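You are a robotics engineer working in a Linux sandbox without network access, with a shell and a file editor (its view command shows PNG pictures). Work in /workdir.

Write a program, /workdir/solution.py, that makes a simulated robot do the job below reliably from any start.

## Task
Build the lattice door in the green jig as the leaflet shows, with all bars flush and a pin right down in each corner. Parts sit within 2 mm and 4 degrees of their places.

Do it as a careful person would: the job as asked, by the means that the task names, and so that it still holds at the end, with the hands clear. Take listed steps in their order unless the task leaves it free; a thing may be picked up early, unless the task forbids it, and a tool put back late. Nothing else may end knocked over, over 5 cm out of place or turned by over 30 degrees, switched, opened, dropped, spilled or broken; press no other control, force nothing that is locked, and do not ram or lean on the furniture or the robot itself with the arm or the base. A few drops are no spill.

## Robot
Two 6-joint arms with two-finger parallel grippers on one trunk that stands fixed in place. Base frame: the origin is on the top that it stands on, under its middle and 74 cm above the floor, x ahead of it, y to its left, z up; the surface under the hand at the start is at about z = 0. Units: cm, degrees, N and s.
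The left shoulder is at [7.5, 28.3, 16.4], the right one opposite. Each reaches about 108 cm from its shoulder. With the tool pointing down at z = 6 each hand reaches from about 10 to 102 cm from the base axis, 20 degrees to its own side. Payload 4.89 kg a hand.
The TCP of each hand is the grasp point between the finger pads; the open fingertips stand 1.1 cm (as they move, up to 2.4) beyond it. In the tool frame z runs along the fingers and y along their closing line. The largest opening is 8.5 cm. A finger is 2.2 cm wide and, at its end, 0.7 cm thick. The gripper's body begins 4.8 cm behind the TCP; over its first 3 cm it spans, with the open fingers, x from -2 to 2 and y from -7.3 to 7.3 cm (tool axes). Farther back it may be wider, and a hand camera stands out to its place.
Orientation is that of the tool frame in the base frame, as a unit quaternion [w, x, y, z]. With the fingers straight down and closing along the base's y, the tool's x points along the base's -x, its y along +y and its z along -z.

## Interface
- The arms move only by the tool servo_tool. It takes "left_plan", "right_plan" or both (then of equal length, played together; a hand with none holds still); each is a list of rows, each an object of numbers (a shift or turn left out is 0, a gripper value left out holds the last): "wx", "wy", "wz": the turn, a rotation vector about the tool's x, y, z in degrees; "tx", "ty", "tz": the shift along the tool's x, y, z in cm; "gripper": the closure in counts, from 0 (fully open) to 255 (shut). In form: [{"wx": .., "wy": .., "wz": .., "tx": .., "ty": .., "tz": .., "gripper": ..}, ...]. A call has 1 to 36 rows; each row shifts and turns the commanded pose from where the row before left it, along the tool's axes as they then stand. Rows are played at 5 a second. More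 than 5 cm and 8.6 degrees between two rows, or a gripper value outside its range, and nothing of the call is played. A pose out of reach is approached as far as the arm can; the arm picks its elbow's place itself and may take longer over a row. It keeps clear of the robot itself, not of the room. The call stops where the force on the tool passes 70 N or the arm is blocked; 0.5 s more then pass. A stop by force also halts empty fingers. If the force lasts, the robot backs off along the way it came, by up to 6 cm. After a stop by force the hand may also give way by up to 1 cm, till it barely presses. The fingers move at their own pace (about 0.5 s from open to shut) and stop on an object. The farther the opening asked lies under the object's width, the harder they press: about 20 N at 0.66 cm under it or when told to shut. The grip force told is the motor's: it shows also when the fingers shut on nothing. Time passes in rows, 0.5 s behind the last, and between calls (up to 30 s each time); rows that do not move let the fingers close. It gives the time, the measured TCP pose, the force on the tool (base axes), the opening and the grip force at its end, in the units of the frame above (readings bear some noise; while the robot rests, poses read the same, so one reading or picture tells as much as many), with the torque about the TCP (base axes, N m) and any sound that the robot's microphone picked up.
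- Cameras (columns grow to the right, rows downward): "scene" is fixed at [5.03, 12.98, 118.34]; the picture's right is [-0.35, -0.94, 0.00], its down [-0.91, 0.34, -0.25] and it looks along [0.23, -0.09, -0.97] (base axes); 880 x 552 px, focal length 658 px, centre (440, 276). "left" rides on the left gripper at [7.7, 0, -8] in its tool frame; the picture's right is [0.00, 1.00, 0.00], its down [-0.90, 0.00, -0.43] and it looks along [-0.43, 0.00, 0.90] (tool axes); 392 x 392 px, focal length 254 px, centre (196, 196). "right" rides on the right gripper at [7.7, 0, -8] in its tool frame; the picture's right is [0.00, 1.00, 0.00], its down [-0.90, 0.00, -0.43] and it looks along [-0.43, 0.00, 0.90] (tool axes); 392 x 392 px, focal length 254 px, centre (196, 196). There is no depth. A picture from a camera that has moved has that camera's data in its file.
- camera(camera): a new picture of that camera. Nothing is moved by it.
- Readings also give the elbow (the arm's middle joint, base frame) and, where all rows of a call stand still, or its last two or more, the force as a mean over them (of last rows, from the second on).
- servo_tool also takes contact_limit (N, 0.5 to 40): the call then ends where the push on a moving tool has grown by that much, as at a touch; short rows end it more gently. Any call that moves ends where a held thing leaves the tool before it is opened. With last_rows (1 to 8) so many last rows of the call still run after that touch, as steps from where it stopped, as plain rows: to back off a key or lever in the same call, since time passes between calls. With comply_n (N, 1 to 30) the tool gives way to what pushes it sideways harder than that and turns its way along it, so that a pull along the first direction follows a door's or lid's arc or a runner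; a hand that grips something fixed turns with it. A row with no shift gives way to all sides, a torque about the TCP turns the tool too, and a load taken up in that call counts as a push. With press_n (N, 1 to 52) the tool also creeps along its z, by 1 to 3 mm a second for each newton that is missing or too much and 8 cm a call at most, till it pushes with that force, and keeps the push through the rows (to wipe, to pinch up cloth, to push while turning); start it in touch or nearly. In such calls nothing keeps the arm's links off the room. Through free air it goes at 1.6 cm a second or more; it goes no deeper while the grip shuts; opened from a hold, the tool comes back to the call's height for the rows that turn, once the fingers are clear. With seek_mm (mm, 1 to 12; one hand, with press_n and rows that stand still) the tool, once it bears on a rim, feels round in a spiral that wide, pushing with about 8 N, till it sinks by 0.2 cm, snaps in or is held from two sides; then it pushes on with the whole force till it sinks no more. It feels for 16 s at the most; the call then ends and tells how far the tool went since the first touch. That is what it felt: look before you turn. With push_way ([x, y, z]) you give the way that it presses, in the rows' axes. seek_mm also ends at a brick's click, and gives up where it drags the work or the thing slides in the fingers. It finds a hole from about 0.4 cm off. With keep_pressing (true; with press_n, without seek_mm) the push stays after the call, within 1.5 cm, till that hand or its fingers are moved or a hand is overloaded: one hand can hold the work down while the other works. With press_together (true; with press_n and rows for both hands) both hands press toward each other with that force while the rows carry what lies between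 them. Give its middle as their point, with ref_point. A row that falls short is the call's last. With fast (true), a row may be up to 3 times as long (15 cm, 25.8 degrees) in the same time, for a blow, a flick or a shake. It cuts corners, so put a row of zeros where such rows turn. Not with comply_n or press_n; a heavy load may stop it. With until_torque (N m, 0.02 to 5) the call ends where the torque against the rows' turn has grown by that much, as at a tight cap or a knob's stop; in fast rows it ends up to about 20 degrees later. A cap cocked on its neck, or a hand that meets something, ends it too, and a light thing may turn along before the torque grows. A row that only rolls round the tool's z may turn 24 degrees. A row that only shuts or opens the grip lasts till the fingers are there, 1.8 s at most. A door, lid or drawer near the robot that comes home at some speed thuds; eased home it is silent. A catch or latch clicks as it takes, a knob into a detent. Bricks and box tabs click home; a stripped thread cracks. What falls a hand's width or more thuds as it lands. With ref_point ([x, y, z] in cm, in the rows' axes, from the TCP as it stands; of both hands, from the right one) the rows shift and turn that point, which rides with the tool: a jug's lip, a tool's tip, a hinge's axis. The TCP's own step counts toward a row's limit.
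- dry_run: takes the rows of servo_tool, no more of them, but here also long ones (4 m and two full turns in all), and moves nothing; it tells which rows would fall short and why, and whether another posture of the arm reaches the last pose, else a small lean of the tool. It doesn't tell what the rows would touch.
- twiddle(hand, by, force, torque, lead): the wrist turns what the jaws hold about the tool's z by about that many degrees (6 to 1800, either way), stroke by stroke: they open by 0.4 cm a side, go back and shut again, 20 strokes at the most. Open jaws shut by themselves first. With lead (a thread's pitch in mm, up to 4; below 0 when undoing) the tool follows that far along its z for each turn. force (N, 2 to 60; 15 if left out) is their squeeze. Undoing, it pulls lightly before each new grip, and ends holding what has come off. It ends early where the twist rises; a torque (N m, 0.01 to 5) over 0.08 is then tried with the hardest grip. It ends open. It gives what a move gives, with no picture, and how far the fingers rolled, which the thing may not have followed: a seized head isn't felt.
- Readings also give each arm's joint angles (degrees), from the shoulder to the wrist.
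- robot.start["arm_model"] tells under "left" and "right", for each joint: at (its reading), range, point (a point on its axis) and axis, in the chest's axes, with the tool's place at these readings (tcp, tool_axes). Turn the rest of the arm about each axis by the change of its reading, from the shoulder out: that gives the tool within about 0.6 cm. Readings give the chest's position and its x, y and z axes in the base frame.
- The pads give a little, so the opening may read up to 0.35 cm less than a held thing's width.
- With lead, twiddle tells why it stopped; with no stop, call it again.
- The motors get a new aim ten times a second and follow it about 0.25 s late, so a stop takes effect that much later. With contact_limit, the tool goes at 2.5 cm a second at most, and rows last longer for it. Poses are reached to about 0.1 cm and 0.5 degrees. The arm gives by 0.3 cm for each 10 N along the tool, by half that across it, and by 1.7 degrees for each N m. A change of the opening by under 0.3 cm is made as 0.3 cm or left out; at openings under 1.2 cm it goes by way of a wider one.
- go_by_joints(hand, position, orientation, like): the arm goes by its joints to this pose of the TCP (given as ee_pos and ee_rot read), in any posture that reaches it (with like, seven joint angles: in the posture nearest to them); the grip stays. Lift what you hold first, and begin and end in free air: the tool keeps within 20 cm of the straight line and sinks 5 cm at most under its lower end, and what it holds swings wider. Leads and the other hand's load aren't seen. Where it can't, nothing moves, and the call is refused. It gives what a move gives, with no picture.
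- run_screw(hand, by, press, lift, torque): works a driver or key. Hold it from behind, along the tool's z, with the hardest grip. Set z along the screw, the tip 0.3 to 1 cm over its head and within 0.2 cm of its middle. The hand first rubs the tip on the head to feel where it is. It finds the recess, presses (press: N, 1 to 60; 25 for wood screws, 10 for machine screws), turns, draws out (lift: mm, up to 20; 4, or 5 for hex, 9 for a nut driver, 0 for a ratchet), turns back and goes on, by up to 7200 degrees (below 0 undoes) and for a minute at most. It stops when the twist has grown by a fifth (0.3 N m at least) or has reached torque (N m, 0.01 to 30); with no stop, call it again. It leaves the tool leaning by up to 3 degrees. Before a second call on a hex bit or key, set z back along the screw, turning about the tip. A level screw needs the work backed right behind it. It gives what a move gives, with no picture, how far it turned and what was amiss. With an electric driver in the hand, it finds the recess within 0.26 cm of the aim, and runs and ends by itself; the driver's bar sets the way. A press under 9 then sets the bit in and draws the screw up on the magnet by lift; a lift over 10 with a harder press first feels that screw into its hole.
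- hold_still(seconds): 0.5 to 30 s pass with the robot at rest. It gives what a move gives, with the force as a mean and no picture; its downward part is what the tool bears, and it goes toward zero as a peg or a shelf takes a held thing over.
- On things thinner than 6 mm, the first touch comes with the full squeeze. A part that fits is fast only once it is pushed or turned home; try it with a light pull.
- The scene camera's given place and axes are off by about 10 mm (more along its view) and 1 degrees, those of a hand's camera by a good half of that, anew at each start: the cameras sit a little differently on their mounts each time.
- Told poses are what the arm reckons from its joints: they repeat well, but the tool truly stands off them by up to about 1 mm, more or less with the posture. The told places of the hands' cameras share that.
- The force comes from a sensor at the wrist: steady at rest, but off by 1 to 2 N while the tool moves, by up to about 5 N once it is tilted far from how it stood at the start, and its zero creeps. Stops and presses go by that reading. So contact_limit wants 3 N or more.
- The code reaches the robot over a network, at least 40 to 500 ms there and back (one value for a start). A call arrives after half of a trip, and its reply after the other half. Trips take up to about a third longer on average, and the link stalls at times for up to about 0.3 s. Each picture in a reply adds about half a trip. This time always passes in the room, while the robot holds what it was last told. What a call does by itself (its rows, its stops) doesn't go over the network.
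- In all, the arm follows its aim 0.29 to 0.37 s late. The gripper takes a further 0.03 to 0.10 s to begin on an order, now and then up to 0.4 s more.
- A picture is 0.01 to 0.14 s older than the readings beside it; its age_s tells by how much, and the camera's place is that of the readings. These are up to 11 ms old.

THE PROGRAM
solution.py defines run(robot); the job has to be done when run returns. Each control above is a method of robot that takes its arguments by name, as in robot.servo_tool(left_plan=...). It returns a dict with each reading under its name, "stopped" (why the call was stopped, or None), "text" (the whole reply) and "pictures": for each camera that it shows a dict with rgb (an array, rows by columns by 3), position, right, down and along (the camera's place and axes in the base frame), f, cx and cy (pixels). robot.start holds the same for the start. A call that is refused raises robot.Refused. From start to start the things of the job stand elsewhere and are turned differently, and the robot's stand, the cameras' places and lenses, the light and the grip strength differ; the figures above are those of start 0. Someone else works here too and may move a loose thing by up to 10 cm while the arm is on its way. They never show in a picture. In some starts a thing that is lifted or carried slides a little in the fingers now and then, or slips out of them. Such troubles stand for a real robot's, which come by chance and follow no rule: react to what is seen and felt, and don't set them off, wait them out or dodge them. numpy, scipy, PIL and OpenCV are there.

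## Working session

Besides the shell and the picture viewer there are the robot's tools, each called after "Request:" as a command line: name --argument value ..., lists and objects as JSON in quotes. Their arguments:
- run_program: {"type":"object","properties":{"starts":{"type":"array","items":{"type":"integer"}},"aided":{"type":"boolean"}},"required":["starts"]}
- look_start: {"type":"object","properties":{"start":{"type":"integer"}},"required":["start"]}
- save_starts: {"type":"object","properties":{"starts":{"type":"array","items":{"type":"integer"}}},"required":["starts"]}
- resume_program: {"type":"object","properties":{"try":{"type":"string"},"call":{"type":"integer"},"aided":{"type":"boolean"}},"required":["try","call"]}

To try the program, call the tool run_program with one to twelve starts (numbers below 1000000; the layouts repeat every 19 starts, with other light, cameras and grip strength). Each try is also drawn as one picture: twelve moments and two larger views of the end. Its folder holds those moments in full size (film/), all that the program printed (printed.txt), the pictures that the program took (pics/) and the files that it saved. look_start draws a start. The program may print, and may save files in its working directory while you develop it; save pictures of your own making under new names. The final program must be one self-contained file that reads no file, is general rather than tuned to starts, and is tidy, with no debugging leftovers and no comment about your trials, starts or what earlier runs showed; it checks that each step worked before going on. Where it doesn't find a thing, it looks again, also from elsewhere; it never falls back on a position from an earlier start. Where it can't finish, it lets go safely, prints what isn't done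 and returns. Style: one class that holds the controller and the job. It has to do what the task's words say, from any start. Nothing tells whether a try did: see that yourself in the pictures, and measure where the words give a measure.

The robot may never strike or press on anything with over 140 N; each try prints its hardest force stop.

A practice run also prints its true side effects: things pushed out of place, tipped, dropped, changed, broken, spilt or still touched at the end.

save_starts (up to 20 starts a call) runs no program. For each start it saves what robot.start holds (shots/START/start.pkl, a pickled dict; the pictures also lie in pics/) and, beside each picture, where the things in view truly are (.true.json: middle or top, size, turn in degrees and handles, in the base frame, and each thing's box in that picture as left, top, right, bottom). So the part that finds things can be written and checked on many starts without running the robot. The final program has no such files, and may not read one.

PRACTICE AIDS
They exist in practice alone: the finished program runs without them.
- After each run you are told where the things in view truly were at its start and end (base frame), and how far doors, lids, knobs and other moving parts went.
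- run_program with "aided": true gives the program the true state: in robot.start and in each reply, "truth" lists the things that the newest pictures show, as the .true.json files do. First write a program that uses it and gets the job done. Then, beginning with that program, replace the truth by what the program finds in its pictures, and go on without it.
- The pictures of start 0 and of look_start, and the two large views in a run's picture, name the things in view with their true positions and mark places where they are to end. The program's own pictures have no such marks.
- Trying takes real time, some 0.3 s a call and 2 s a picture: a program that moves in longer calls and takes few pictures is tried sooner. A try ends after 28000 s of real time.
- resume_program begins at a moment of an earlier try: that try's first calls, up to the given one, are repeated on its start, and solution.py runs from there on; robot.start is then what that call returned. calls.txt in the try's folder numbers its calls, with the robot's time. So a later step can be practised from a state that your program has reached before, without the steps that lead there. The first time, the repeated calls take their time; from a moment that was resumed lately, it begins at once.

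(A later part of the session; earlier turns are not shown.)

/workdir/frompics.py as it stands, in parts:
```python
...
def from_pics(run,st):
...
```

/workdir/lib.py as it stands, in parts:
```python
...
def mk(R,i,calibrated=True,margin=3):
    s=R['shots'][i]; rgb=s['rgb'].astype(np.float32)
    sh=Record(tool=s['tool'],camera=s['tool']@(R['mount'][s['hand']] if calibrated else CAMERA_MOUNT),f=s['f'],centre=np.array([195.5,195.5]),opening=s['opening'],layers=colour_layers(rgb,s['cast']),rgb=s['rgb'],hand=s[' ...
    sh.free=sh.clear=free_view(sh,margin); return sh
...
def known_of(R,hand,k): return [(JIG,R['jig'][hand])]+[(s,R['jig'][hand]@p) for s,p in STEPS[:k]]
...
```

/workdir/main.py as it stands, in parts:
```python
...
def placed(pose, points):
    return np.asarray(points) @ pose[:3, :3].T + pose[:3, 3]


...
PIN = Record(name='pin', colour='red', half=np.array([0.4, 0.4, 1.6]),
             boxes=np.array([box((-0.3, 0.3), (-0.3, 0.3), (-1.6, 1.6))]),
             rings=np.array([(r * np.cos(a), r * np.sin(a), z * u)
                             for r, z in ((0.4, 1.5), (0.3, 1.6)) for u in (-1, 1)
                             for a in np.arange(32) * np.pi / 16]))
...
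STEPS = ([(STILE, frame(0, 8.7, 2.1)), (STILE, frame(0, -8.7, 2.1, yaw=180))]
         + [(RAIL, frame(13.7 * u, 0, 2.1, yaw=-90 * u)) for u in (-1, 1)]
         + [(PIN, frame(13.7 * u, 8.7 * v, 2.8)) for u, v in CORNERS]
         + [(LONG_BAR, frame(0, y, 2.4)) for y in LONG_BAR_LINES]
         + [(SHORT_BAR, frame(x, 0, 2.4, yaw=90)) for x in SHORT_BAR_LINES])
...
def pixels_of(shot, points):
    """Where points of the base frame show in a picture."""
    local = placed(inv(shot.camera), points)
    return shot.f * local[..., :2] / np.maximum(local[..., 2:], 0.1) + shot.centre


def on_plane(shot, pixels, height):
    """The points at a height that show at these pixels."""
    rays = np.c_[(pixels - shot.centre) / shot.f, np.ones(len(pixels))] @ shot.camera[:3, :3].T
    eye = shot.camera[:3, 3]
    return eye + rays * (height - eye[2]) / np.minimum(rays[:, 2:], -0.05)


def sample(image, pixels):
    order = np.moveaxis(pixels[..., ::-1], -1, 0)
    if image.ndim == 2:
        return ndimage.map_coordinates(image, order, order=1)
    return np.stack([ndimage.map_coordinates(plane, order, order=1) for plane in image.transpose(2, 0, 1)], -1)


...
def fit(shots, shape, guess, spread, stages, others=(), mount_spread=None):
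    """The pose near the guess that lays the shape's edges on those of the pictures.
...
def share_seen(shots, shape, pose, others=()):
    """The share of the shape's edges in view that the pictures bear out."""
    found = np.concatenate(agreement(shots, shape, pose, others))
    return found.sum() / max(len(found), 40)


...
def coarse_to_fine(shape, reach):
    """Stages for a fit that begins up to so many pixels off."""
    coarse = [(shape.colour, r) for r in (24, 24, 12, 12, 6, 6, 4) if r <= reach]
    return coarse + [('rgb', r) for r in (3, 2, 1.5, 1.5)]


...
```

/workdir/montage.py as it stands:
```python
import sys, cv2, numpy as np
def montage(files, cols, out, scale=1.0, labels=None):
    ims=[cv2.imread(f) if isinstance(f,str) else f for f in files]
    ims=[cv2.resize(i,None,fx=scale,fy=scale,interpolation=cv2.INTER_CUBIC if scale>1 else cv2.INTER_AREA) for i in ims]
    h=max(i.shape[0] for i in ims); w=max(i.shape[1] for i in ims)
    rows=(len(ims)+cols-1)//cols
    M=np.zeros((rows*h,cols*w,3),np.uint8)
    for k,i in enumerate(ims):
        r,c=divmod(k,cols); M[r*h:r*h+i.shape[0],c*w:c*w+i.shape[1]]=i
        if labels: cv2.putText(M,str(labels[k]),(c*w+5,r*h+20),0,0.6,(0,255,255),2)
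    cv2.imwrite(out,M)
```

Request:
run_program --starts '[44,45,46,47,48,49,50,51,52,53,54,55]' --aided false

```text
start 44: the program ran to its end; ended at 700 s after 293 calls; force stops 0; side effects: none; picture: runs/035_start44/film.png
truly, at the start (base frame, cm): long frame stile middle [32.4, 22.6, 0.9], turned -8.0 degrees; short frame rail middle [40.9, -25.1, 0.9], turned 21.0 degrees; long frame stile middle [28.5, 51.9, 0.9], turned -164.0 degrees; short frame rail middle [40.7, -50.1, 0.9], turned -151.0 degrees; long lattice bar middle [36.7, 33.5, 0.6], turned 5.0 degrees; long lattice bar middle [37.3, 38.5, 0.6], turned 1.0 degrees; long lattice bar middle [26.7, 42.4, 0.6], turned 176.0 degrees; short lattice bar middle [39.9, -33.9, 0.6], turned 3.0 degrees; short lattice bar middle [37.8, -37.9, 0.6], turned -5.0 degrees; short lattice bar middle [39.0, -41.8, 0.6], turned 0.0 degrees; short lattice bar middle [50.1, 4.0, 0.6], turned -93.0 degrees; corner pin middle [19.8, -5.8, 1.6], turned 103.0 degrees; leaflet middle [66.7, 8.8, 13.3], turned -81.0 degrees
truly, at the end (base frame, cm): long frame stile middle [43.7, 0.0, 2.1], turned -90.0 degrees; short frame rail middle [35.0, 13.7, 2.1], turned 0.0 degrees; long frame stile middle [26.3, 0.0, 2.1], turned 90.0 degrees; short frame rail middle [35.0, -13.7, 2.1], turned -180.0 degrees; long lattice bar middle [31.2, 0.0, 2.4], turned -90.0 degrees; long lattice bar middle [38.8, 0.0, 2.4], turned -90.0 degrees; long lattice bar middle [35.0, 0.0, 2.4], turned 90.0 degrees; short lattice bar middle [35.0, 4.4, 2.4], turned 0.0 degrees; short lattice bar middle [35.0, 8.4, 2.4], turned 0.0 degrees; short lattice bar middle [35.0, -4.4, 2.4], turned 0.0 degrees;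 short lattice bar middle [35.0, -8.4, 2.4], turned -180.0 degrees
The door is built.

start 45: the program ran to its end; ended at 633 s after 313 calls; force stops 0; side effects: none; picture: runs/035_start45/film.png
truly, at the start (base frame, cm): long frame stile middle [39.6, 37.8, 0.9], turned 3.0 degrees; short frame rail middle [5.4, -24.2, 0.9], turned 103.0 degrees; long frame stile middle [35.5, 43.7, 0.9], turned 4.0 degrees; short frame rail middle [35.5, -10.5, 0.9], turned -16.0 degrees; long lattice bar middle [32.0, 48.2, 0.6], turned 0.0 degrees; long lattice bar middle [24.4, 52.7, 0.6], turned 179.0 degrees; long lattice bar middle [27.6, 66.2, 0.6], turned -5.0 degrees; short lattice bar middle [40.4, -17.1, 0.6], turned -2.0 degrees; short lattice bar middle [32.4, -21.8, 0.6], turned 3.0 degrees; short lattice bar middle [44.0, -31.0, 0.6], turned 45.0 degrees; short lattice bar middle [44.5, 22.0, 0.6], turned -83.0 degrees; corner pin middle [28.3, -25.5, 1.6], turned -78.0 degrees; leaflet middle [58.7, 8.3, 13.3], turned -89.0 degrees
truly, at the end (base frame, cm): long frame stile middle [38.7, 15.0, 2.1], turned -90.0 degrees; short frame rail middle [30.0, 1.3, 2.1], turned 180.0 degrees; long frame stile middle [21.3, 15.0, 2.1], turned 90.0 degrees; short frame rail middle [30.0, 28.7, 2.1], turned 0.0 degrees; long lattice bar middle [26.2, 15.0, 2.4], turned -90.0 degrees; long lattice bar middle [30.0, 15.0, 2.4], turned 90.0 degrees; long lattice bar middle [33.8, 15.0, 2.4], turned -90.0 degrees; short lattice bar middle [30.1, 6.6, 2.4], turned 0.0 degrees; short lattice bar middle [30.1, 23.4, 2.4], turned 0.0 degrees; short lattice bar middle [30.1, 19.4, 2.4], turned 0.0 degrees; short lattice bar middle [30.0,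 10.6, 2.4], turned 0.0 degrees; corner pin middle [38.7, 1.3, 2.8], turned -45.0 degrees
The door is built.

start 46: the program ran to its end; ended at 577 s after 283 calls; force stops 0; side effects: none; picture: runs/035_start46/film.png
truly, at the start (base frame, cm): long frame stile middle [35.1, 31.5, 0.9], turned 1.0 degrees; short frame rail middle [6.1, -17.5, 0.9], turned -67.0 degrees; long frame stile middle [34.4, 37.7, 0.9], turned 3.0 degrees; short frame rail middle [46.4, -14.5, 0.9], turned 174.0 degrees; long lattice bar middle [36.4, 43.0, 0.6], turned -1.0 degrees; long lattice bar middle [38.3, 46.5, 0.6], turned 2.0 degrees; long lattice bar middle [45.5, 50.8, 0.6], turned 2.0 degrees; short lattice bar middle [36.1, -22.4, 0.6], turned 2.0 degrees; short lattice bar middle [35.0, -26.3, 0.6], turned -2.0 degrees; short lattice bar middle [27.8, -37.0, 0.6], turned 174.0 degrees; short lattice bar middle [53.1, -1.6, 0.6], turned -97.0 degrees; corner pin middle [24.0, -15.6, 2.0], turned -90.0 degrees; corner pin middle [24.0, -19.2, 2.0], turned -90.0 degrees; corner pin middle [24.0, -22.8, 2.0], turned -90.0 degrees; corner pin middle [31.2, -31.3, 1.6], turned 143.0 degrees; leaflet middle [68.3, 21.6, 13.3], turned -91.0 degrees
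truly, at the end (base frame, cm): long frame stile middle [43.7, 10.0, 2.1], turned -90.0 degrees; short frame rail middle [35.0, 23.7, 2.1], turned 0.0 degrees; long frame stile middle [26.3, 10.0, 2.1], turned 90.0 degrees; short frame rail middle [35.0, -3.7, 2.1], turned -180.0 degrees; long lattice bar middle [31.2, 10.0, 2.4], turned -90.0 degrees; long lattice bar middle [38.8, 10.0, 2.4], turned -90.0 degrees; long lattice bar middle [35.0, 10.0, 2.4], turned -90.0 degrees; short lattice bar middle [35.0, 1.6, 2.4], turned 0.0 degrees; short lattice bar middle [35.0, 5.6, 2.4], turned 0.0 degrees; short lattice bar middle [35.0, 14.4, 2.4], turned -180.0 degrees; short lattice bar middle [35.0, 18.4, 2.4], turned -180.0 degrees; corner pin middle [26.3, -3.7, 2.8], turned -66.0 degrees; corner pin middle [43.7, 23.7, 2.8], turned -62.0 degrees; corner pin middle [43.7, -3.7, 2.8], turned -178.0 degrees
The door is built.

start 47: the program ran to its end; ended at 577 s after 308 calls; force stops 0; side effects: none; picture: runs/035_start47/film.png
truly, at the start (base frame, cm): long frame stile middle [36.1, 56.6, 0.9], turned 16.0 degrees; short frame rail middle [31.4, -17.3, 0.9], turned 5.0 degrees; long frame stile middle [34.2, 27.4, 0.9], turned -12.0 degrees; short frame rail middle [31.4, -24.0, 0.9], turned -3.0 degrees; long lattice bar middle [33.2, 38.1, 0.6], turned -13.0 degrees; long lattice bar middle [32.9, 44.2, 0.6], turned 180.0 degrees; long lattice bar middle [32.9, 47.7, 0.6], turned 0.0 degrees; short lattice bar middle [34.1, -29.1, 0.6], turned -3.0 degrees; short lattice bar middle [36.1, -36.2, 0.6], turned -2.0 degrees; short lattice bar middle [39.0, -47.8, 0.6], turned 101.0 degrees; short lattice bar middle [45.5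, -1.9, 0.6], turned 98.0 degrees; corner pin middle [19.0, -20.6, 2.0], turned -90.0 degrees; corner pin middle [19.0, -24.2, 2.0], turned -90.0 degrees; corner pin middle [19.0, -27.8, 2.0], turned -90.0 degrees; corner pin middle [23.7, -35.6, 1.6], turned 77.0 degrees; leaflet middle [63.4, 14.9, 13.3], turned -88.0 degrees
truly, at the end (base frame, cm): long frame stile middle [21.3, 5.0, 2.1], turned 90.0 degrees; short frame rail middle [30.0, 18.7, 2.1], turned 0.0 degrees; long frame stile middle [38.7, 5.0, 2.1], turned -90.0 degrees; short frame rail middle [30.0, -8.7, 2.1], turned 180.0 degrees; long lattice bar middle [26.2, 5.0, 2.4], turned -90.0 degrees; long lattice bar middle [30.0, 5.0, 2.4], turned 90.0 degrees; long lattice bar middle [33.8, 5.0, 2.4], turned -90.0 degrees; short lattice bar middle [30.0, 9.3, 2.4], turned 0.0 degrees; short lattice bar middle [30.0, -3.4, 2.4], turned 0.0 degrees; short lattice bar middle [30.1, 13.3, 2.4], turned 180.0 degrees; short lattice bar middle [30.0, 0.5, 2.4], turned 180.0 degrees; corner pin middle [38.7, 18.7, 2.8], turned -60.0 degrees; corner pin middle [21.3, -8.7, 2.8], turned -55.0 degrees; corner pin middle [21.3, 18.7, 2.8], turned -65.0 degrees; corner pin middle [38.7, -8.7, 2.8], turned 125.0 degrees
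The door is built.

start 48: the program ran to its end; ended at 607 s after 306 calls; force stops 0; side effects: none; picture: runs/035_start48/film.png
truly, at the start (base frame, cm): long frame stile middle [20.1, 20.6, 0.9], turned -178.0 degrees; short frame rail middle [45.2, -22.1, 0.9], turned -6.0 degrees; long frame stile middle [43.3, 28.1, 0.9], turned -4.0 degrees; short frame rail middle [38.8, -28.5, 0.9], turned 5.0 degrees; long lattice bar middle [38.8, 33.1, 0.6], turned 1.0 degrees; long lattice bar middle [37.0, 37.5, 0.6], turned 0.0 degrees; long lattice bar middle [43.1, 45.6, 0.6], turned -21.0 degrees; short lattice bar middle [41.3, -33.5, 0.6], turned 0.0 degrees; short lattice bar middle [41.0, -37.7, 0.6], turned 4.0 degrees; short lattice bar middle [51.2, -41.8, 0.6], turned -6.0 degrees; short lattice bar middle [53.3, -2.2, 0.6], turned 75.0 degrees; corner pin middle [19.9, -8.9, 1.6], turned 43.0 degrees; corner pin middle [24.0, -32.8, 2.0], turned -90.0 degrees; leaflet middle [69.6, 0.3, 13.3], turned -86.0 degrees
truly, at the end (base frame, cm): long frame stile middle [43.7, 0.0, 2.1], turned -90.0 degrees; short frame rail middle [35.0, -13.7, 2.1], turned -180.0 degrees; long frame stile middle [26.3, 0.0, 2.1], turned 90.0 degrees; short frame rail middle [35.0, 13.7, 2.1], turned 0.0 degrees; long lattice bar middle [38.8, 0.0, 2.4], turned -90.0 degrees; long lattice bar middle [35.0, 0.0, 2.4], turned -90.0 degrees; long lattice bar middle [31.2, 0.0, 2.4], turned -90.0 degrees; short lattice bar middle [35.0, -4.5, 2.4], turned 0.0 degrees; short lattice bar middle [35.0, 8.3, 2.4], turned 0.0 degrees; short lattice bar middle [35.0, 4.4, 2.4], turned 0.0 degrees; short lattice bar middle [35.0, -8.4, 2.4],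 turned 0.0 degrees; corner pin middle [43.7, 13.7, 2.8], turned 45.0 degrees; corner pin middle [26.3, -13.7, 2.8], turned -165.0 degrees; corner pin middle [26.3, 13.6, 2.8], turned -33.0 degrees; corner pin middle [43.7, -13.7, 2.8], turned -164.0 degrees
The door is built.

start 49: the program ran to its end; ended at 662 s after 298 calls; force stops 0; side effects: none; picture: runs/035_start49/film.png
truly, at the start (base frame, cm): long frame stile middle [28.0, 30.1, 0.9], turned 0.0 degrees; short frame rail middle [7.8, -16.6, 0.9], turned -93.0 degrees; long frame stile middle [38.2, 36.1, 0.9], turned 6.0 degrees; short frame rail middle [44.0, -17.6, 0.9], turned 6.0 degrees; long lattice bar middle [32.7, 43.3, 0.6], turned 176.0 degrees; long lattice bar middle [45.4, 48.4, 0.6], turned 1.0 degrees; long lattice bar middle [35.4, 61.6, 0.6], turned 41.0 degrees; short lattice bar middle [44.3, -24.6, 0.6], turned 1.0 degrees; short lattice bar middle [47.2, -31.5, 0.6], turned -167.0 degrees; short lattice bar middle [40.0, -44.6, 0.6], turned -139.0 degrees; short lattice bar middle [49.4, 7.0, 0.6], turned -90.0 degrees; corner pin middle [19.9, -5.2, 1.6], turned -85.0 degrees; corner pin middle [24.0, -19.2, 2.0], turned -90.0 degrees; corner pin middle [24.0, -22.8, 2.0], turned -90.0 degrees; corner pin middle [24.0, -26.4, 2.0], turned -90.0 degrees; leaflet middle [63.5, 8.7, 13.3], turned -90.0 degrees
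truly, at the end (base frame, cm): long frame stile middle [43.7, 10.0, 2.1], turned -90.0 degrees; short frame rail middle [35.0, -3.7, 2.1], turned -180.0 degrees; long frame stile middle [26.3, 10.0, 2.1], turned 90.0 degrees; short frame rail middle [35.0, 23.7, 2.1], turned 0.0 degrees; long lattice bar middle [31.2, 10.0, 2.4], turned 90.0 degrees; long lattice bar middle [35.0, 10.0, 2.4], turned -90.0 degrees; long lattice bar middle [38.8, 10.0, 2.4], turned -90.0 degrees; short lattice bar middle [35.0, 14.4, 2.4], turned 0.0 degrees; short lattice bar middle [35.0, 1.6, 2.4], turned -180.0 degrees; short lattice bar middle [35.0, 18.4, 2.4], turned -180.0 degrees; short lattice bar middle [35.0, 5.6, 2.4], turned 0.0 degrees; corner pin middle [43.7, -3.7, 2.8], turned -105.0 degrees; corner pin middle [43.8, 23.7, 2.8], turned -59.0 degrees
The door is built.

start 50: the program ran to its end; ended at 679 s after 302 calls; force stops 0; side effects: none; picture: runs/035_start50/film.png
truly, at the start (base frame, cm): long frame stile middle [25.9, 31.3, 0.9], turned -11.0 degrees; short frame rail middle [6.7, -16.7, 0.9], turned -82.0 degrees; long frame stile middle [37.0, 38.0, 0.9], turned 0.0 degrees; short frame rail middle [56.4, -13.6, 0.9], turned 32.0 degrees; long lattice bar middle [41.7, 44.0, 0.6], turned -3.0 degrees; long lattice bar middle [37.0, 47.5, 0.6], turned 0.0 degrees; long lattice bar middle [40.1, 59.0, 0.6], turned 33.0 degrees; short lattice bar middle [36.2, -17.3, 0.6], turned 17.0 degrees; short lattice bar middle [35.9, -27.5, 0.6], turned -3.0 degrees; short lattice bar middle [55.1, -26.5, 0.6], turned -153.0 degrees; short lattice bar middle [50.5, 15.7, 0.6], turned 96.0 degrees; corner pin middle [13.1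, -31.3, 1.6], turned -46.0 degrees; leaflet middle [64.9, 18.8, 13.3], turned -87.0 degrees; setting block middle [69.0, 62.0, 1.5], turned -102.0 degrees
truly, at the end (base frame, cm): long frame stile middle [43.7, 10.0, 2.1], turned -90.0 degrees; short frame rail middle [35.0, -3.7, 2.1], turned 180.0 degrees; long frame stile middle [26.3, 10.0, 2.1], turned 90.0 degrees; short frame rail middle [35.0, 23.7, 2.1], turned 0.0 degrees; long lattice bar middle [31.2, 10.0, 2.4], turned -90.0 degrees; long lattice bar middle [38.8, 10.0, 2.4], turned -90.0 degrees; long lattice bar middle [35.0, 10.0, 2.4], turned -90.0 degrees; short lattice bar middle [35.0, 1.6, 2.4], turned 0.0 degrees; short lattice bar middle [35.0, 18.4, 2.4], turned 0.0 degrees; short lattice bar middle [35.0, 5.6, 2.4], turned -180.0 degrees; short lattice bar middle [35.0, 14.4, 2.4], turned 0.0 degrees; corner pin middle [43.7, 23.7, 2.8], turned -68.0 degrees; corner pin middle [26.3, 23.7, 2.8], turned -40.0 degrees; corner pin middle [43.7, -3.7, 2.8], turned -37.0 degrees
The door is built.

start 51: the program ran to its end; ended at 604 s after 305 calls; force stops 0; side effects: none; picture: runs/035_start51/film.png
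truly, at the start (base frame, cm): long frame stile middle [30.4, 7.8, 0.9], turned 4.0 degrees; short frame rail middle [41.7, -36.6, 0.9], turned -1.0 degrees; long frame stile middle [41.0, 14.4, 0.9], turned 1.0 degrees; short frame rail middle [41.6, -43.2, 0.9], turned 6.0 degrees; long lattice bar middle [34.2, 18.6, 0.6], turned -1.0 degrees; long lattice bar middle [37.0, 22.5, 0.6], turned 0.0 degrees; long lattice bar middle [37.4, 31.2, 0.6], turned -167.0 degrees; short lattice bar middle [42.4, -48.6, 0.6], turned 1.0 degrees; short lattice bar middle [44.6, -52.5, 0.6], turned -5.0 degrees; short lattice bar middle [39.9, -65.5, 0.6], turned -96.0 degrees; short lattice bar middle [51.5, -5.4, 0.6], turned 100.0 degrees; corner pin middle [24.0, -44.2, 2.0], turned -90.0 degrees; corner pin middle [24.0, -47.8, 2.0], turned -90.0 degrees; corner pin middle [26.5, -52.7, 1.6], turned -114.0 degrees; leaflet middle [68.4, -28.2, 13.3], turned -84.0 degrees
truly, at the end (base frame, cm): long frame stile middle [43.7, -15.0, 2.1], turned -90.0 degrees; short frame rail middle [35.0, -1.3, 2.1], turned 0.0 degrees; long frame stile middle [26.3, -15.0, 2.1], turned 90.0 degrees; short frame rail middle [35.0, -28.7, 2.1], turned -180.0 degrees; long lattice bar middle [31.2, -15.0, 2.4], turned -90.0 degrees; long lattice bar middle [35.0, -15.0, 2.4], turned -90.0 degrees; long lattice bar middle [38.8, -15.0, 2.4], turned 90.0 degrees; short lattice bar middle [35.0, -19.4, 2.4], turned 0.0 degrees; short lattice bar middle [35.1, -6.6, 2.4], turned 0.0 degrees; short lattice bar middle [35.0, -10.6, 2.4], turned 0.0 degrees; short lattice bar middle [35.0, -23.4, 2.4], turned 0.0 degrees; corner pin middle [43.7, -28.7, 2.8], turned 133.0 degrees; corner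 pin middle [26.3, -28.7, 2.8], turned -46.0 degrees
The door is built.

start 52: the program ran to its end; ended at 654 s after 310 calls; force stops 0; side effects: none; picture: runs/035_start52/film.png
truly, at the start (base frame, cm): long frame stile middle [35.3, 37.0, 0.9], turned -179.0 degrees; short frame rail middle [16.9, -7.9, 0.9], turned 79.0 degrees; long frame stile middle [46.5, 11.0, 0.9], turned 4.0 degrees; short frame rail middle [38.5, -39.7, 0.9], turned 148.0 degrees; long lattice bar middle [32.6, 18.9, 0.6], turned -1.0 degrees; long lattice bar middle [30.1, 22.3, 0.6], turned 1.0 degrees; long lattice bar middle [43.3, 27.0, 0.6], turned -4.0 degrees; short lattice bar middle [45.1, -50.2, 0.6], turned -11.0 degrees; short lattice bar middle [34.7, -62.5, 0.6], turned -91.0 degrees; short lattice bar middle [41.8, -64.2, 0.6], turned -71.0 degrees; short lattice bar middle [52.2, -15.3, 0.6], turned -76.0 degrees; corner pin middle [17.6, -27.4, 1.6], turned 19.0 degrees; corner pin middle [17.3, -43.3, 1.6], turned -168.0 degrees; leaflet middle [69.2, -15.9, 13.3], turned -92.0 degrees
truly, at the end (base frame, cm): long frame stile middle [43.7, -15.0, 2.1], turned -90.0 degrees; short frame rail middle [35.0, -28.7, 2.1], turned -180.0 degrees; long frame stile middle [26.3, -15.0, 2.1], turned 90.0 degrees; short frame rail middle [35.0, -1.3, 2.1], turned 0.0 degrees; long lattice bar middle [31.2, -15.0, 2.4], turned -90.0 degrees; long lattice bar middle [38.8, -15.0, 2.4], turned -90.0 degrees; long lattice bar middle [35.0, -15.0, 2.4], turned -90.0 degrees; short lattice bar middle [35.0, -6.6, 2.4], turned 0.0 degrees; short lattice bar middle [35.0, -10.6, 2.4], turned 0.0 degrees; short lattice bar middle [35.0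, -23.4, 2.4], turned 0.0 degrees; short lattice bar middle [35.0, -19.4, 2.4], turned 0.0 degrees; corner pin middle [43.7, -28.7, 2.8], turned -14.0 degrees; corner pin middle [43.7, -1.3, 2.8], turned -11.0 degrees; corner pin middle [26.3, -1.3, 2.8], turned 13.0 degrees; corner pin middle [26.3, -28.7, 2.8], turned -104.0 degrees
The door is built.

start 53: the program ran to its end; ended at 608 s after 301 calls; force stops 0; side effects: none; picture: runs/035_start53/film.png
truly, at the start (base frame, cm): long frame stile middle [34.6, 21.8, 0.9], turned -5.0 degrees; short frame rail middle [45.6, -23.0, 0.9], turned -1.0 degrees; long frame stile middle [38.8, 29.5, 0.9], turned 1.0 degrees; short frame rail middle [39.2, -29.3, 0.9], turned 0.0 degrees; long lattice bar middle [37.0, 33.2, 0.6], turned 0.0 degrees; long lattice bar middle [39.8, 38.1, 0.6], turned -7.0 degrees; long lattice bar middle [35.0, 49.7, 0.6], turned -179.0 degrees; short lattice bar middle [40.5, -34.2, 0.6], turned -1.0 degrees; short lattice bar middle [36.9, -38.6, 0.6], turned 2.0 degrees; short lattice bar middle [34.0, -43.9, 0.6], turned -5.0 degrees; short lattice bar middle [52.1, 2.3, 0.6], turned -97.0 degrees; corner pin middle [28.6, -17.7, 1.6], turned -169.0 degrees; corner pin middle [24.0, -32.8, 2.0], turned -90.0 degrees; corner pin middle [24.0, -36.4, 2.0], turned -90.0 degrees; leaflet middle [66.8, 2.2, 13.3], turned -95.0 degrees
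truly, at the end (base frame, cm): long frame stile middle [43.7, 0.0, 2.1], turned -90.0 degrees; short frame rail middle [35.0, -13.7, 2.1], turned 180.0 degrees; long frame stile middle [26.3, 0.0, 2.1], turned 90.0 degrees; short frame rail middle [35.0, 13.7, 2.1], turned 0.0 degrees; long lattice bar middle [35.0, 0.0, 2.4], turned -90.0 degrees; long lattice bar middle [31.2, 0.0, 2.4], turned -90.0 degrees; long lattice bar middle [38.8, 0.0, 2.4], turned 90.0 degrees; short lattice bar middle [35.0, -4.4, 2.4], turned 0.0 degrees; short lattice bar middle [35.0, 8.4, 2.4], turned 0.0 degrees; short lattice bar middle [35.0, 4.4, 2.4], turned 0.0 degrees; short lattice bar middle [35.0, -8.4, 2.4], turned 180.0 degrees
The door is built.

start 54: the program ran to its end; ended at 845 s after 352 calls; force stops 0; side effects: none; picture: runs/035_start54/film.png
truly, at the start (base frame, cm): long frame stile middle [30.2, 22.8, 0.9], turned -3.0 degrees; short frame rail middle [55.1, -31.2, 0.9], turned -75.0 degrees; long frame stile middle [37.0, 28.0, 0.9], turned 0.0 degrees; short frame rail middle [36.5, -22.3, 0.9], turned -2.0 degrees; long lattice bar middle [42.1, 34.1, 0.6], turned 180.0 degrees; long lattice bar middle [37.0, 37.5, 0.6], turned 0.0 degrees; long lattice bar middle [33.5, 50.2, 0.6], turned -51.0 degrees; short lattice bar middle [36.8, -30.7, 0.6], turned 2.0 degrees; short lattice bar middle [41.4, -36.0, 0.6], turned -3.0 degrees; short lattice bar middle [45.1, -51.7, 0.6], turned -91.0 degrees; short lattice bar middle [53.0, 0.3, 0.6], turned 80.0 degrees; corner pin middle [21.3, -24.0, 1.3], turned 100.0 degrees; corner pin middle [24.0, -29.2, 2.0], turned -90.0 degrees; corner pin middle [24.0, -32.8,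 2.0], turned -90.0 degrees; corner pin middle [16.2, -39.9, 1.6], turned 24.0 degrees; leaflet middle [70.6, 5.5, 13.3], turned -92.0 degrees
truly, at the end (base frame, cm): long frame stile middle [43.7, 0.0, 2.1], turned -90.0 degrees; short frame rail middle [35.0, -13.7, 2.1], turned 180.0 degrees; long frame stile middle [26.3, 0.0, 2.1], turned 90.0 degrees; short frame rail middle [35.0, 13.7, 2.1], turned 0.0 degrees; long lattice bar middle [38.8, 0.0, 2.4], turned 90.0 degrees; long lattice bar middle [35.0, 0.0, 2.4], turned -90.0 degrees; long lattice bar middle [31.2, 0.0, 2.4], turned -90.0 degrees; short lattice bar middle [35.0, 8.3, 2.4], turned 0.0 degrees; short lattice bar middle [35.0, -8.5, 2.4], turned 0.0 degrees; short lattice bar middle [35.0, -4.4, 2.4], turned 0.0 degrees; short lattice bar middle [35.0, 4.3, 2.4], turned 0.0 degrees; corner pin middle [43.7, -13.7, 2.8], turned 121.0 degrees; corner pin middle [26.3, 13.7, 2.8], turned -47.0 degrees; corner pin middle [26.3, -13.7, 2.8], turned 68.0 degrees
The door is built.

start 55: the program ran to its end; ended at 654 s after 295 calls; force stops 0; side effects: none; picture: runs/035_start55/film.png
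truly, at the start (base frame, cm): long frame stile middle [33.8, 22.8, 0.9], turned 1.0 degrees; short frame rail middle [46.5, -20.7, 0.9], turned -172.0 degrees; long frame stile middle [29.6, 28.9, 0.9], turned 0.0 degrees; short frame rail middle [36.6, -28.3, 0.9], turned 6.0 degrees; long lattice bar middle [39.1, 33.5, 0.6], turned 0.0 degrees; long lattice bar middle [38.9, 37.5, 0.6], turned 1.0 degrees; long lattice bar middle [40.8, 42.7, 0.6], turned -9.0 degrees; short lattice bar middle [38.8, -33.4, 0.6], turned 3.0 degrees; short lattice bar middle [41.7, -39.6, 0.6], turned 21.0 degrees; short lattice bar middle [33.9, -48.7, 0.6], turned 169.0 degrees; short lattice bar middle [50.3, 9.6, 0.6], turned -85.0 degrees; corner pin middle [33.1, -20.3, 1.6], turned 68.0 degrees; corner pin middle [24.0, -29.2, 2.0], turned -90.0 degrees; corner pin middle [24.0, -32.8, 2.0], turned -90.0 degrees; corner pin middle [18.0, -33.7, 1.6], turned -157.0 degrees; leaflet middle [67.7, 11.4, 13.3], turned -84.0 degrees
truly, at the end (base frame, cm): long frame stile middle [43.7, 0.0, 2.1], turned -90.0 degrees; short frame rail middle [35.0, -13.7, 2.1], turned -180.0 degrees; long frame stile middle [26.3, 0.0, 2.1], turned 90.0 degrees; short frame rail middle [35.0, 13.7, 2.1], turned 0.0 degrees; long lattice bar middle [38.8, 0.0, 2.4], turned -90.0 degrees; long lattice bar middle [31.2, 0.0, 2.4], turned -90.0 degrees; long lattice bar middle [35.0, 0.0, 2.4], turned -90.0 degrees; short lattice bar middle [35.0, 4.4, 2.4], turned 0.0 degrees; short lattice bar middle [35.0, 8.4, 2.4], turned 0.0 degrees; short lattice bar middle [35.0, -4.4, 2.4], turned 180.0 degrees; short lattice bar middle [35.0, -8.4, 2.4], turned -180.0 degrees; corner pin middle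 [26.3, -13.7, 2.8], turned 80.0 degrees; corner pin middle [26.3, 13.7, 2.8], turned -19.0 degrees; corner pin middle [43.7, -13.7, 2.8], turned -126.0 degrees
The door is built.
```

```bash
cd /workdir; cat i1.py; cat pm.py; ls runs/035_start44 runs/035_start44/film; ls runs/035_start44/pics | tail -8; tail -12 runs/035_start44/calls.txt | cut -c1-200
```

```text
exec(open('/workdir/frompics.py').read())
from multiprocessing import Pool
def job(a):
    run,st=a
    R=load(a) if run==23 else from_pics(run,st)
    n=len(R['shots']); out=[]
    # inspection pair: two successive shots aimed at jig (-7,0) and (7,0)
    for i in range(n-2,n-45,-1):
        s=R['shots'][i]; h=s['hand']; jig=R['jig'][h]
        aim=[placed(inv(jig),on_plane(Record(camera=R['shots'][j]['tool']@R['mount'][h],f=254,centre=np.zeros(2)),np.zeros((1,2)),3)[0]) for j in (i,i+1)]
        if abs(abs(aim[0][0])-7)<1 and abs(aim[0][1])<1 and abs(aim[1][0]+aim[0][0])<1.5 and abs(aim[1][1])<1: break
    else: return a,None
    shots=[mk(R,i),mk(R,i+1)]
    for k,(shape,place) in enumerate(STEPS):
        target=jig@place; others=[x for j,x in enumerate(known_of(R,h,15)) if j!=k+1]
        pose=fit(shots,shape,target,(0.05,0.05,0.1,0.3,0.5,0.2),coarse_to_fine(shape,0),others)
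        g=agreement(shots,shape,pose,others)
        out.append((shape.name,[round(float(x.mean()),2) if len(x) else -1 for x in g],[len(x) for x in g],round(float(np.concatenate(g).mean()),2),step_between(target,pose)))
    return a,(i,n,out)
if __name__=='__main__':
    A=[(25,s) for s in range(32,44)]+[(23,s) for s in (1024,1096,1083,1082,1063,1015,1059,1090,1067,1037,1006,1025)]
    res=Pool(6).map(job,A); pickle.dump(res,open('i1.pkl','wb'))
    for a,r in res:
        if r is None: print(a,'none'); continue
        i,n,out=r; line=[]
        for name in SH:
            o=[x for x in out if x[0]==name]
            line.append('%s L%.2f X%.2f all%.2f'%(name[:5],min(x[1][0] for x in o),min(min(v for v in x[1][1:]+[1] if v>=0) for x in o),min(x[3] for x in o)))
        print(a,n-i,' | '.join(line))
import sys,glob,cv2,json
from montage import montage
d,a,b=sys.argv[1],int(sys.argv[2]),int(sys.argv[3]); cols=int(sys.argv[4]) if len(sys.argv)>4 else 7; sc=float(sys.argv[5]) if len(sys.argv)>5 else 0.55
fs=[f for f in sorted(glob.glob('runs/%s/pics/*.png'%d)) if a<=int(f.split('/')[-1][:3])<=b and 'scene' not in f]
montage([cv2.imread(f) for f in fs],cols,'view/m.png',sc,[f.split('/')[-1][:5] for f in fs]); print(len(fs))
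runs/035_start44:
calls.txt
film
film.png
pics
printed.txt
solution.py

runs/035_start44/film:
00_0s.png
01_29s.png
02_65s.png
03_94s.png
04_126s.png
05_161s.png
06_214s.png
07_275s.png
08_344s.png
09_430s.png
10_575s.png
11_700s.png
324_right.json
324_right.png
328_right.json
328_right.png
336_right.json
336_right.png
338_right.json
338_right.png
282 672.8 s servo_tool
283 673.3 s camera
284 678.4 s servo_tool
285 680.4 s servo_tool
286 681.9 s servo_tool
287 683.6 s servo_tool
288 685.8 s servo_tool
289 688.5 s servo_tool
290 689.0 s camera
291 692.2 s servo_tool
292 692.8 s camera
293 699.7 s servo_tool
```

View /workdir/runs/035_start44/film.png

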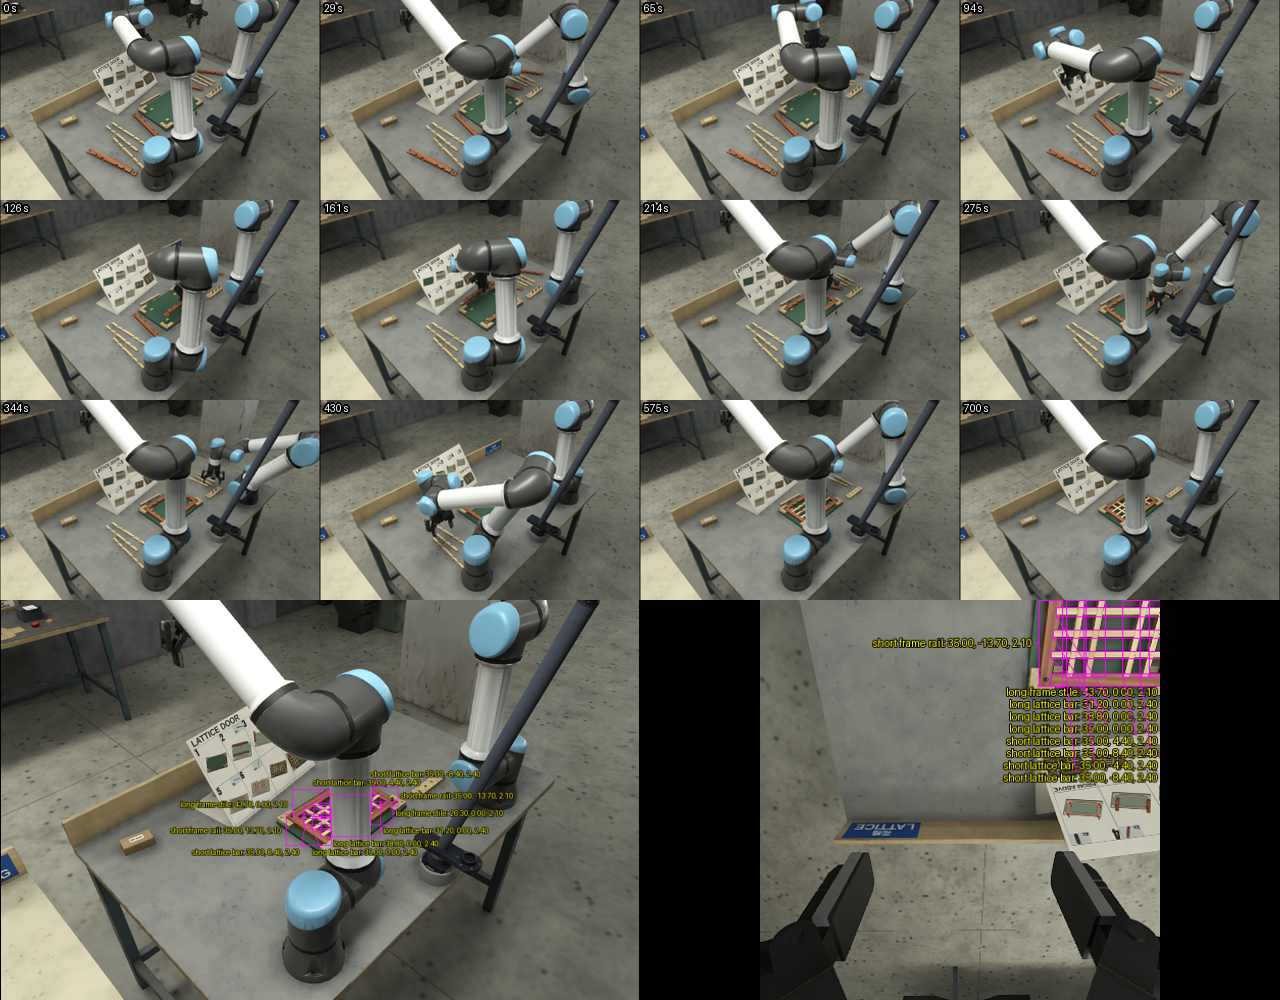

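```bash
cd /workdir && cat frompics.py; cat > i7.py <<'E'
exec(open('/workdir/frompics.py').read())
import sys
from multiprocessing import Pool
from montage import montage
def job(a):
    R=from_pics(*a); n=len(R['shots'])
    for i in range(n-2,n-45,-1):
        s=R['shots'][i]; h=s['hand']; jig=R['jig'][h]
        aim=[placed(inv(jig),on_plane(Record(camera=R['shots'][j]['tool']@R['mount'][h],f=254,centre=np.zeros(2)),np.zeros((1,2)),3)[0]) for j in (i,i+1)]
        if abs(abs(aim[0][0])-7)<1 and abs(aim[0][1])<1 and abs(aim[1][0]+aim[0][0])<1.5 and abs(aim[1][1])<1: break
    else: return a,None,None
    shots=[mk(R,i),mk(R,i+1)]; out=[]; crops=[]
    for k,(shape,place) in enumerate(STEPS):
        if shape is not PIN: continue
        target=jig@place; others=[x for j,x in enumerate(known_of(R,h,15)) if j!=k+1]
        pose=fit(shots,shape,target,(0.1,0.1,0.4,1,1,0.01),coarse_to_fine(shape,0),others)
        out.append('z%.2f off%.2f s%.2f'%(pose[2,3],norm(pose[:2,3]-target[:2,3]),share_seen(shots,shape,pose,others)))
        best=None
        for s in shots:
            p=pixels_of(s,placed(target,(0,0,0.8))); m=min(p.min(),(391-p).min())
            d=norm(s.camera[:3,3]-target[:3,3])
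            if m>12 and sample(s.free,p[None])[0]>0.5 and (best is None or d<best[0]): best=(d,s,p)
        if best is None: crops.append(np.zeros((150,150,3),np.uint8)); continue
        _,s,p=best
        c=cv2.getRectSubPix(np.clip(s.layers['rgb'],0,255).astype(np.uint8),(50,50),tuple(map(float,p)))
        crops.append(cv2.resize(c[...,::-1],(150,150),interpolation=cv2.INTER_CUBIC))
    return a,(n-i,out),crops
if __name__=='__main__':
    run=int(sys.argv[1]); A=[(run,s) for s in range(int(sys.argv[2]),int(sys.argv[3])+1)]
    res=Pool(6).map(job,A); ims=[];labs=[]
    for a,r,c in res:
        print(a,r)
        if c: ims+=c; labs+=[str(a[1])]*4
    montage(ims,8,'view/m.png',1,labs)
E
python i7.py 35 44 55
```

```text
exec(open('/workdir/lib.py').read())
import json,os
def from_pics(run,st):
    d=rundir((run,st)); cache=d+'/frompics.pkl'
    if os.path.exists(cache): return pickle.load(open(cache,'rb'))
    shots=[]; cast={}
    for f in sorted(glob.glob(d+'/pics/*.png')):
        n,hand=os.path.basename(f)[:-4].split('_'); n=int(n)
        if n==0: continue
        j=json.load(open(f[:-3]+'json')); rgb=cv2.imread(f)[:,:,::-1].copy()
        axes=Rotation.from_matrix(np.transpose([j[k] for k in('right','down','along')])).as_matrix()
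        tool=rigid(j['position'],axes)@inv(CAMERA_MOUNT)
        cast.setdefault(hand,colour_cast(rgb.astype(np.float32)))
        shots.append(dict(n=n,hand=hand,tool=tool,f=j['f'],opening=8.53,rgb=rgb,cast=cast[hand],truth=None))
    R=dict(shots=shots,mount={},jig={},leaflet=frame(52,0))
    for hand in BASES:
        idx=[i for i,s in enumerate(shots) if s['hand']==hand][:6]
        sh=[mk(R,i,False,16) for i in idx]; rough=find_jig(sh[:1])
        R['jig'][hand]=fit(sh,JIG,rough,(3,3,0.001,0.03,0.03,3),coarse_to_fine(JIG,24),mount_spread=(1,)*6)
        R['mount'][hand]=inv(sh[0].tool)@sh[0].camera
    pickle.dump(R,open(cache,'wb')); return R
def at(R,n): return [i for i,s in enumerate(R['shots']) if s['n']==n][0]
(35, 44) (2, ['z3.03 off0.03 s0.77', 'z2.80 off0.01 s0.97', 'z3.01 off0.02 s0.87', 'z2.74 off0.04 s1.00'])
(35, 45) (2, ['z3.03 off0.03 s0.83', 'z2.83 off0.01 s1.00', 'z2.73 off0.02 s0.95', 'z2.80 off0.02 s0.99'])
(35, 46) (2, ['z3.03 off0.04 s0.77', 'z2.73 off0.03 s0.99', 'z2.96 off0.02 s0.91', 'z2.80 off0.01 s1.00'])
(35, 47) (2, ['z2.83 off0.03 s0.88', 'z2.90 off0.01 s0.96', 'z3.04 off0.04 s0.85', 'z2.70 off0.02 s1.00'])
(35, 48) (2, ['z2.92 off0.04 s0.94', 'z2.89 off0.03 s0.99', 'z2.80 off0.04 s0.88', 'z2.70 off0.04 s1.00'])
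(35, 49) (2, ['z2.78 off0.02 s0.87', 'z2.79 off0.04 s0.99', 'z2.84 off0.05 s0.90', 'z2.71 off0.04 s1.00'])
(35, 50) (2, ['z2.72 off0.02 s1.00', 'z2.76 off0.02 s0.98', 'z2.77 off0.03 s0.90', 'z2.81 off0.01 s1.00'])
(35, 51) (2, ['z3.01 off0.04 s0.77', 'z2.83 off0.01 s0.96', 'z2.85 off0.02 s0.88', 'z2.76 off0.03 s1.00'])
(35, 52) (2, ['z2.96 off0.02 s0.86', 'z2.84 off0.01 s0.96', 'z2.83 off0.03 s0.99', 'z2.81 off0.01 s1.00'])
(35, 53) (2, ['z2.80 off0.02 s0.57', 'z2.86 off0.05 s1.00', 'z2.73 off0.05 s0.70', 'z2.81 off0.01 s1.00'])
(35, 54) (2, ['z2.82 off0.02 s1.00', 'z2.78 off0.01 s1.00', 'z2.74 off0.02 s0.88', 'z2.79 off0.03 s1.00'])
(35, 55) (2, ['z2.83 off0.03 s0.89', 'z2.84 off0.05 s1.00', 'z2.82 off0.03 s0.93', 'z2.78 off0.06 s1.00'])
```

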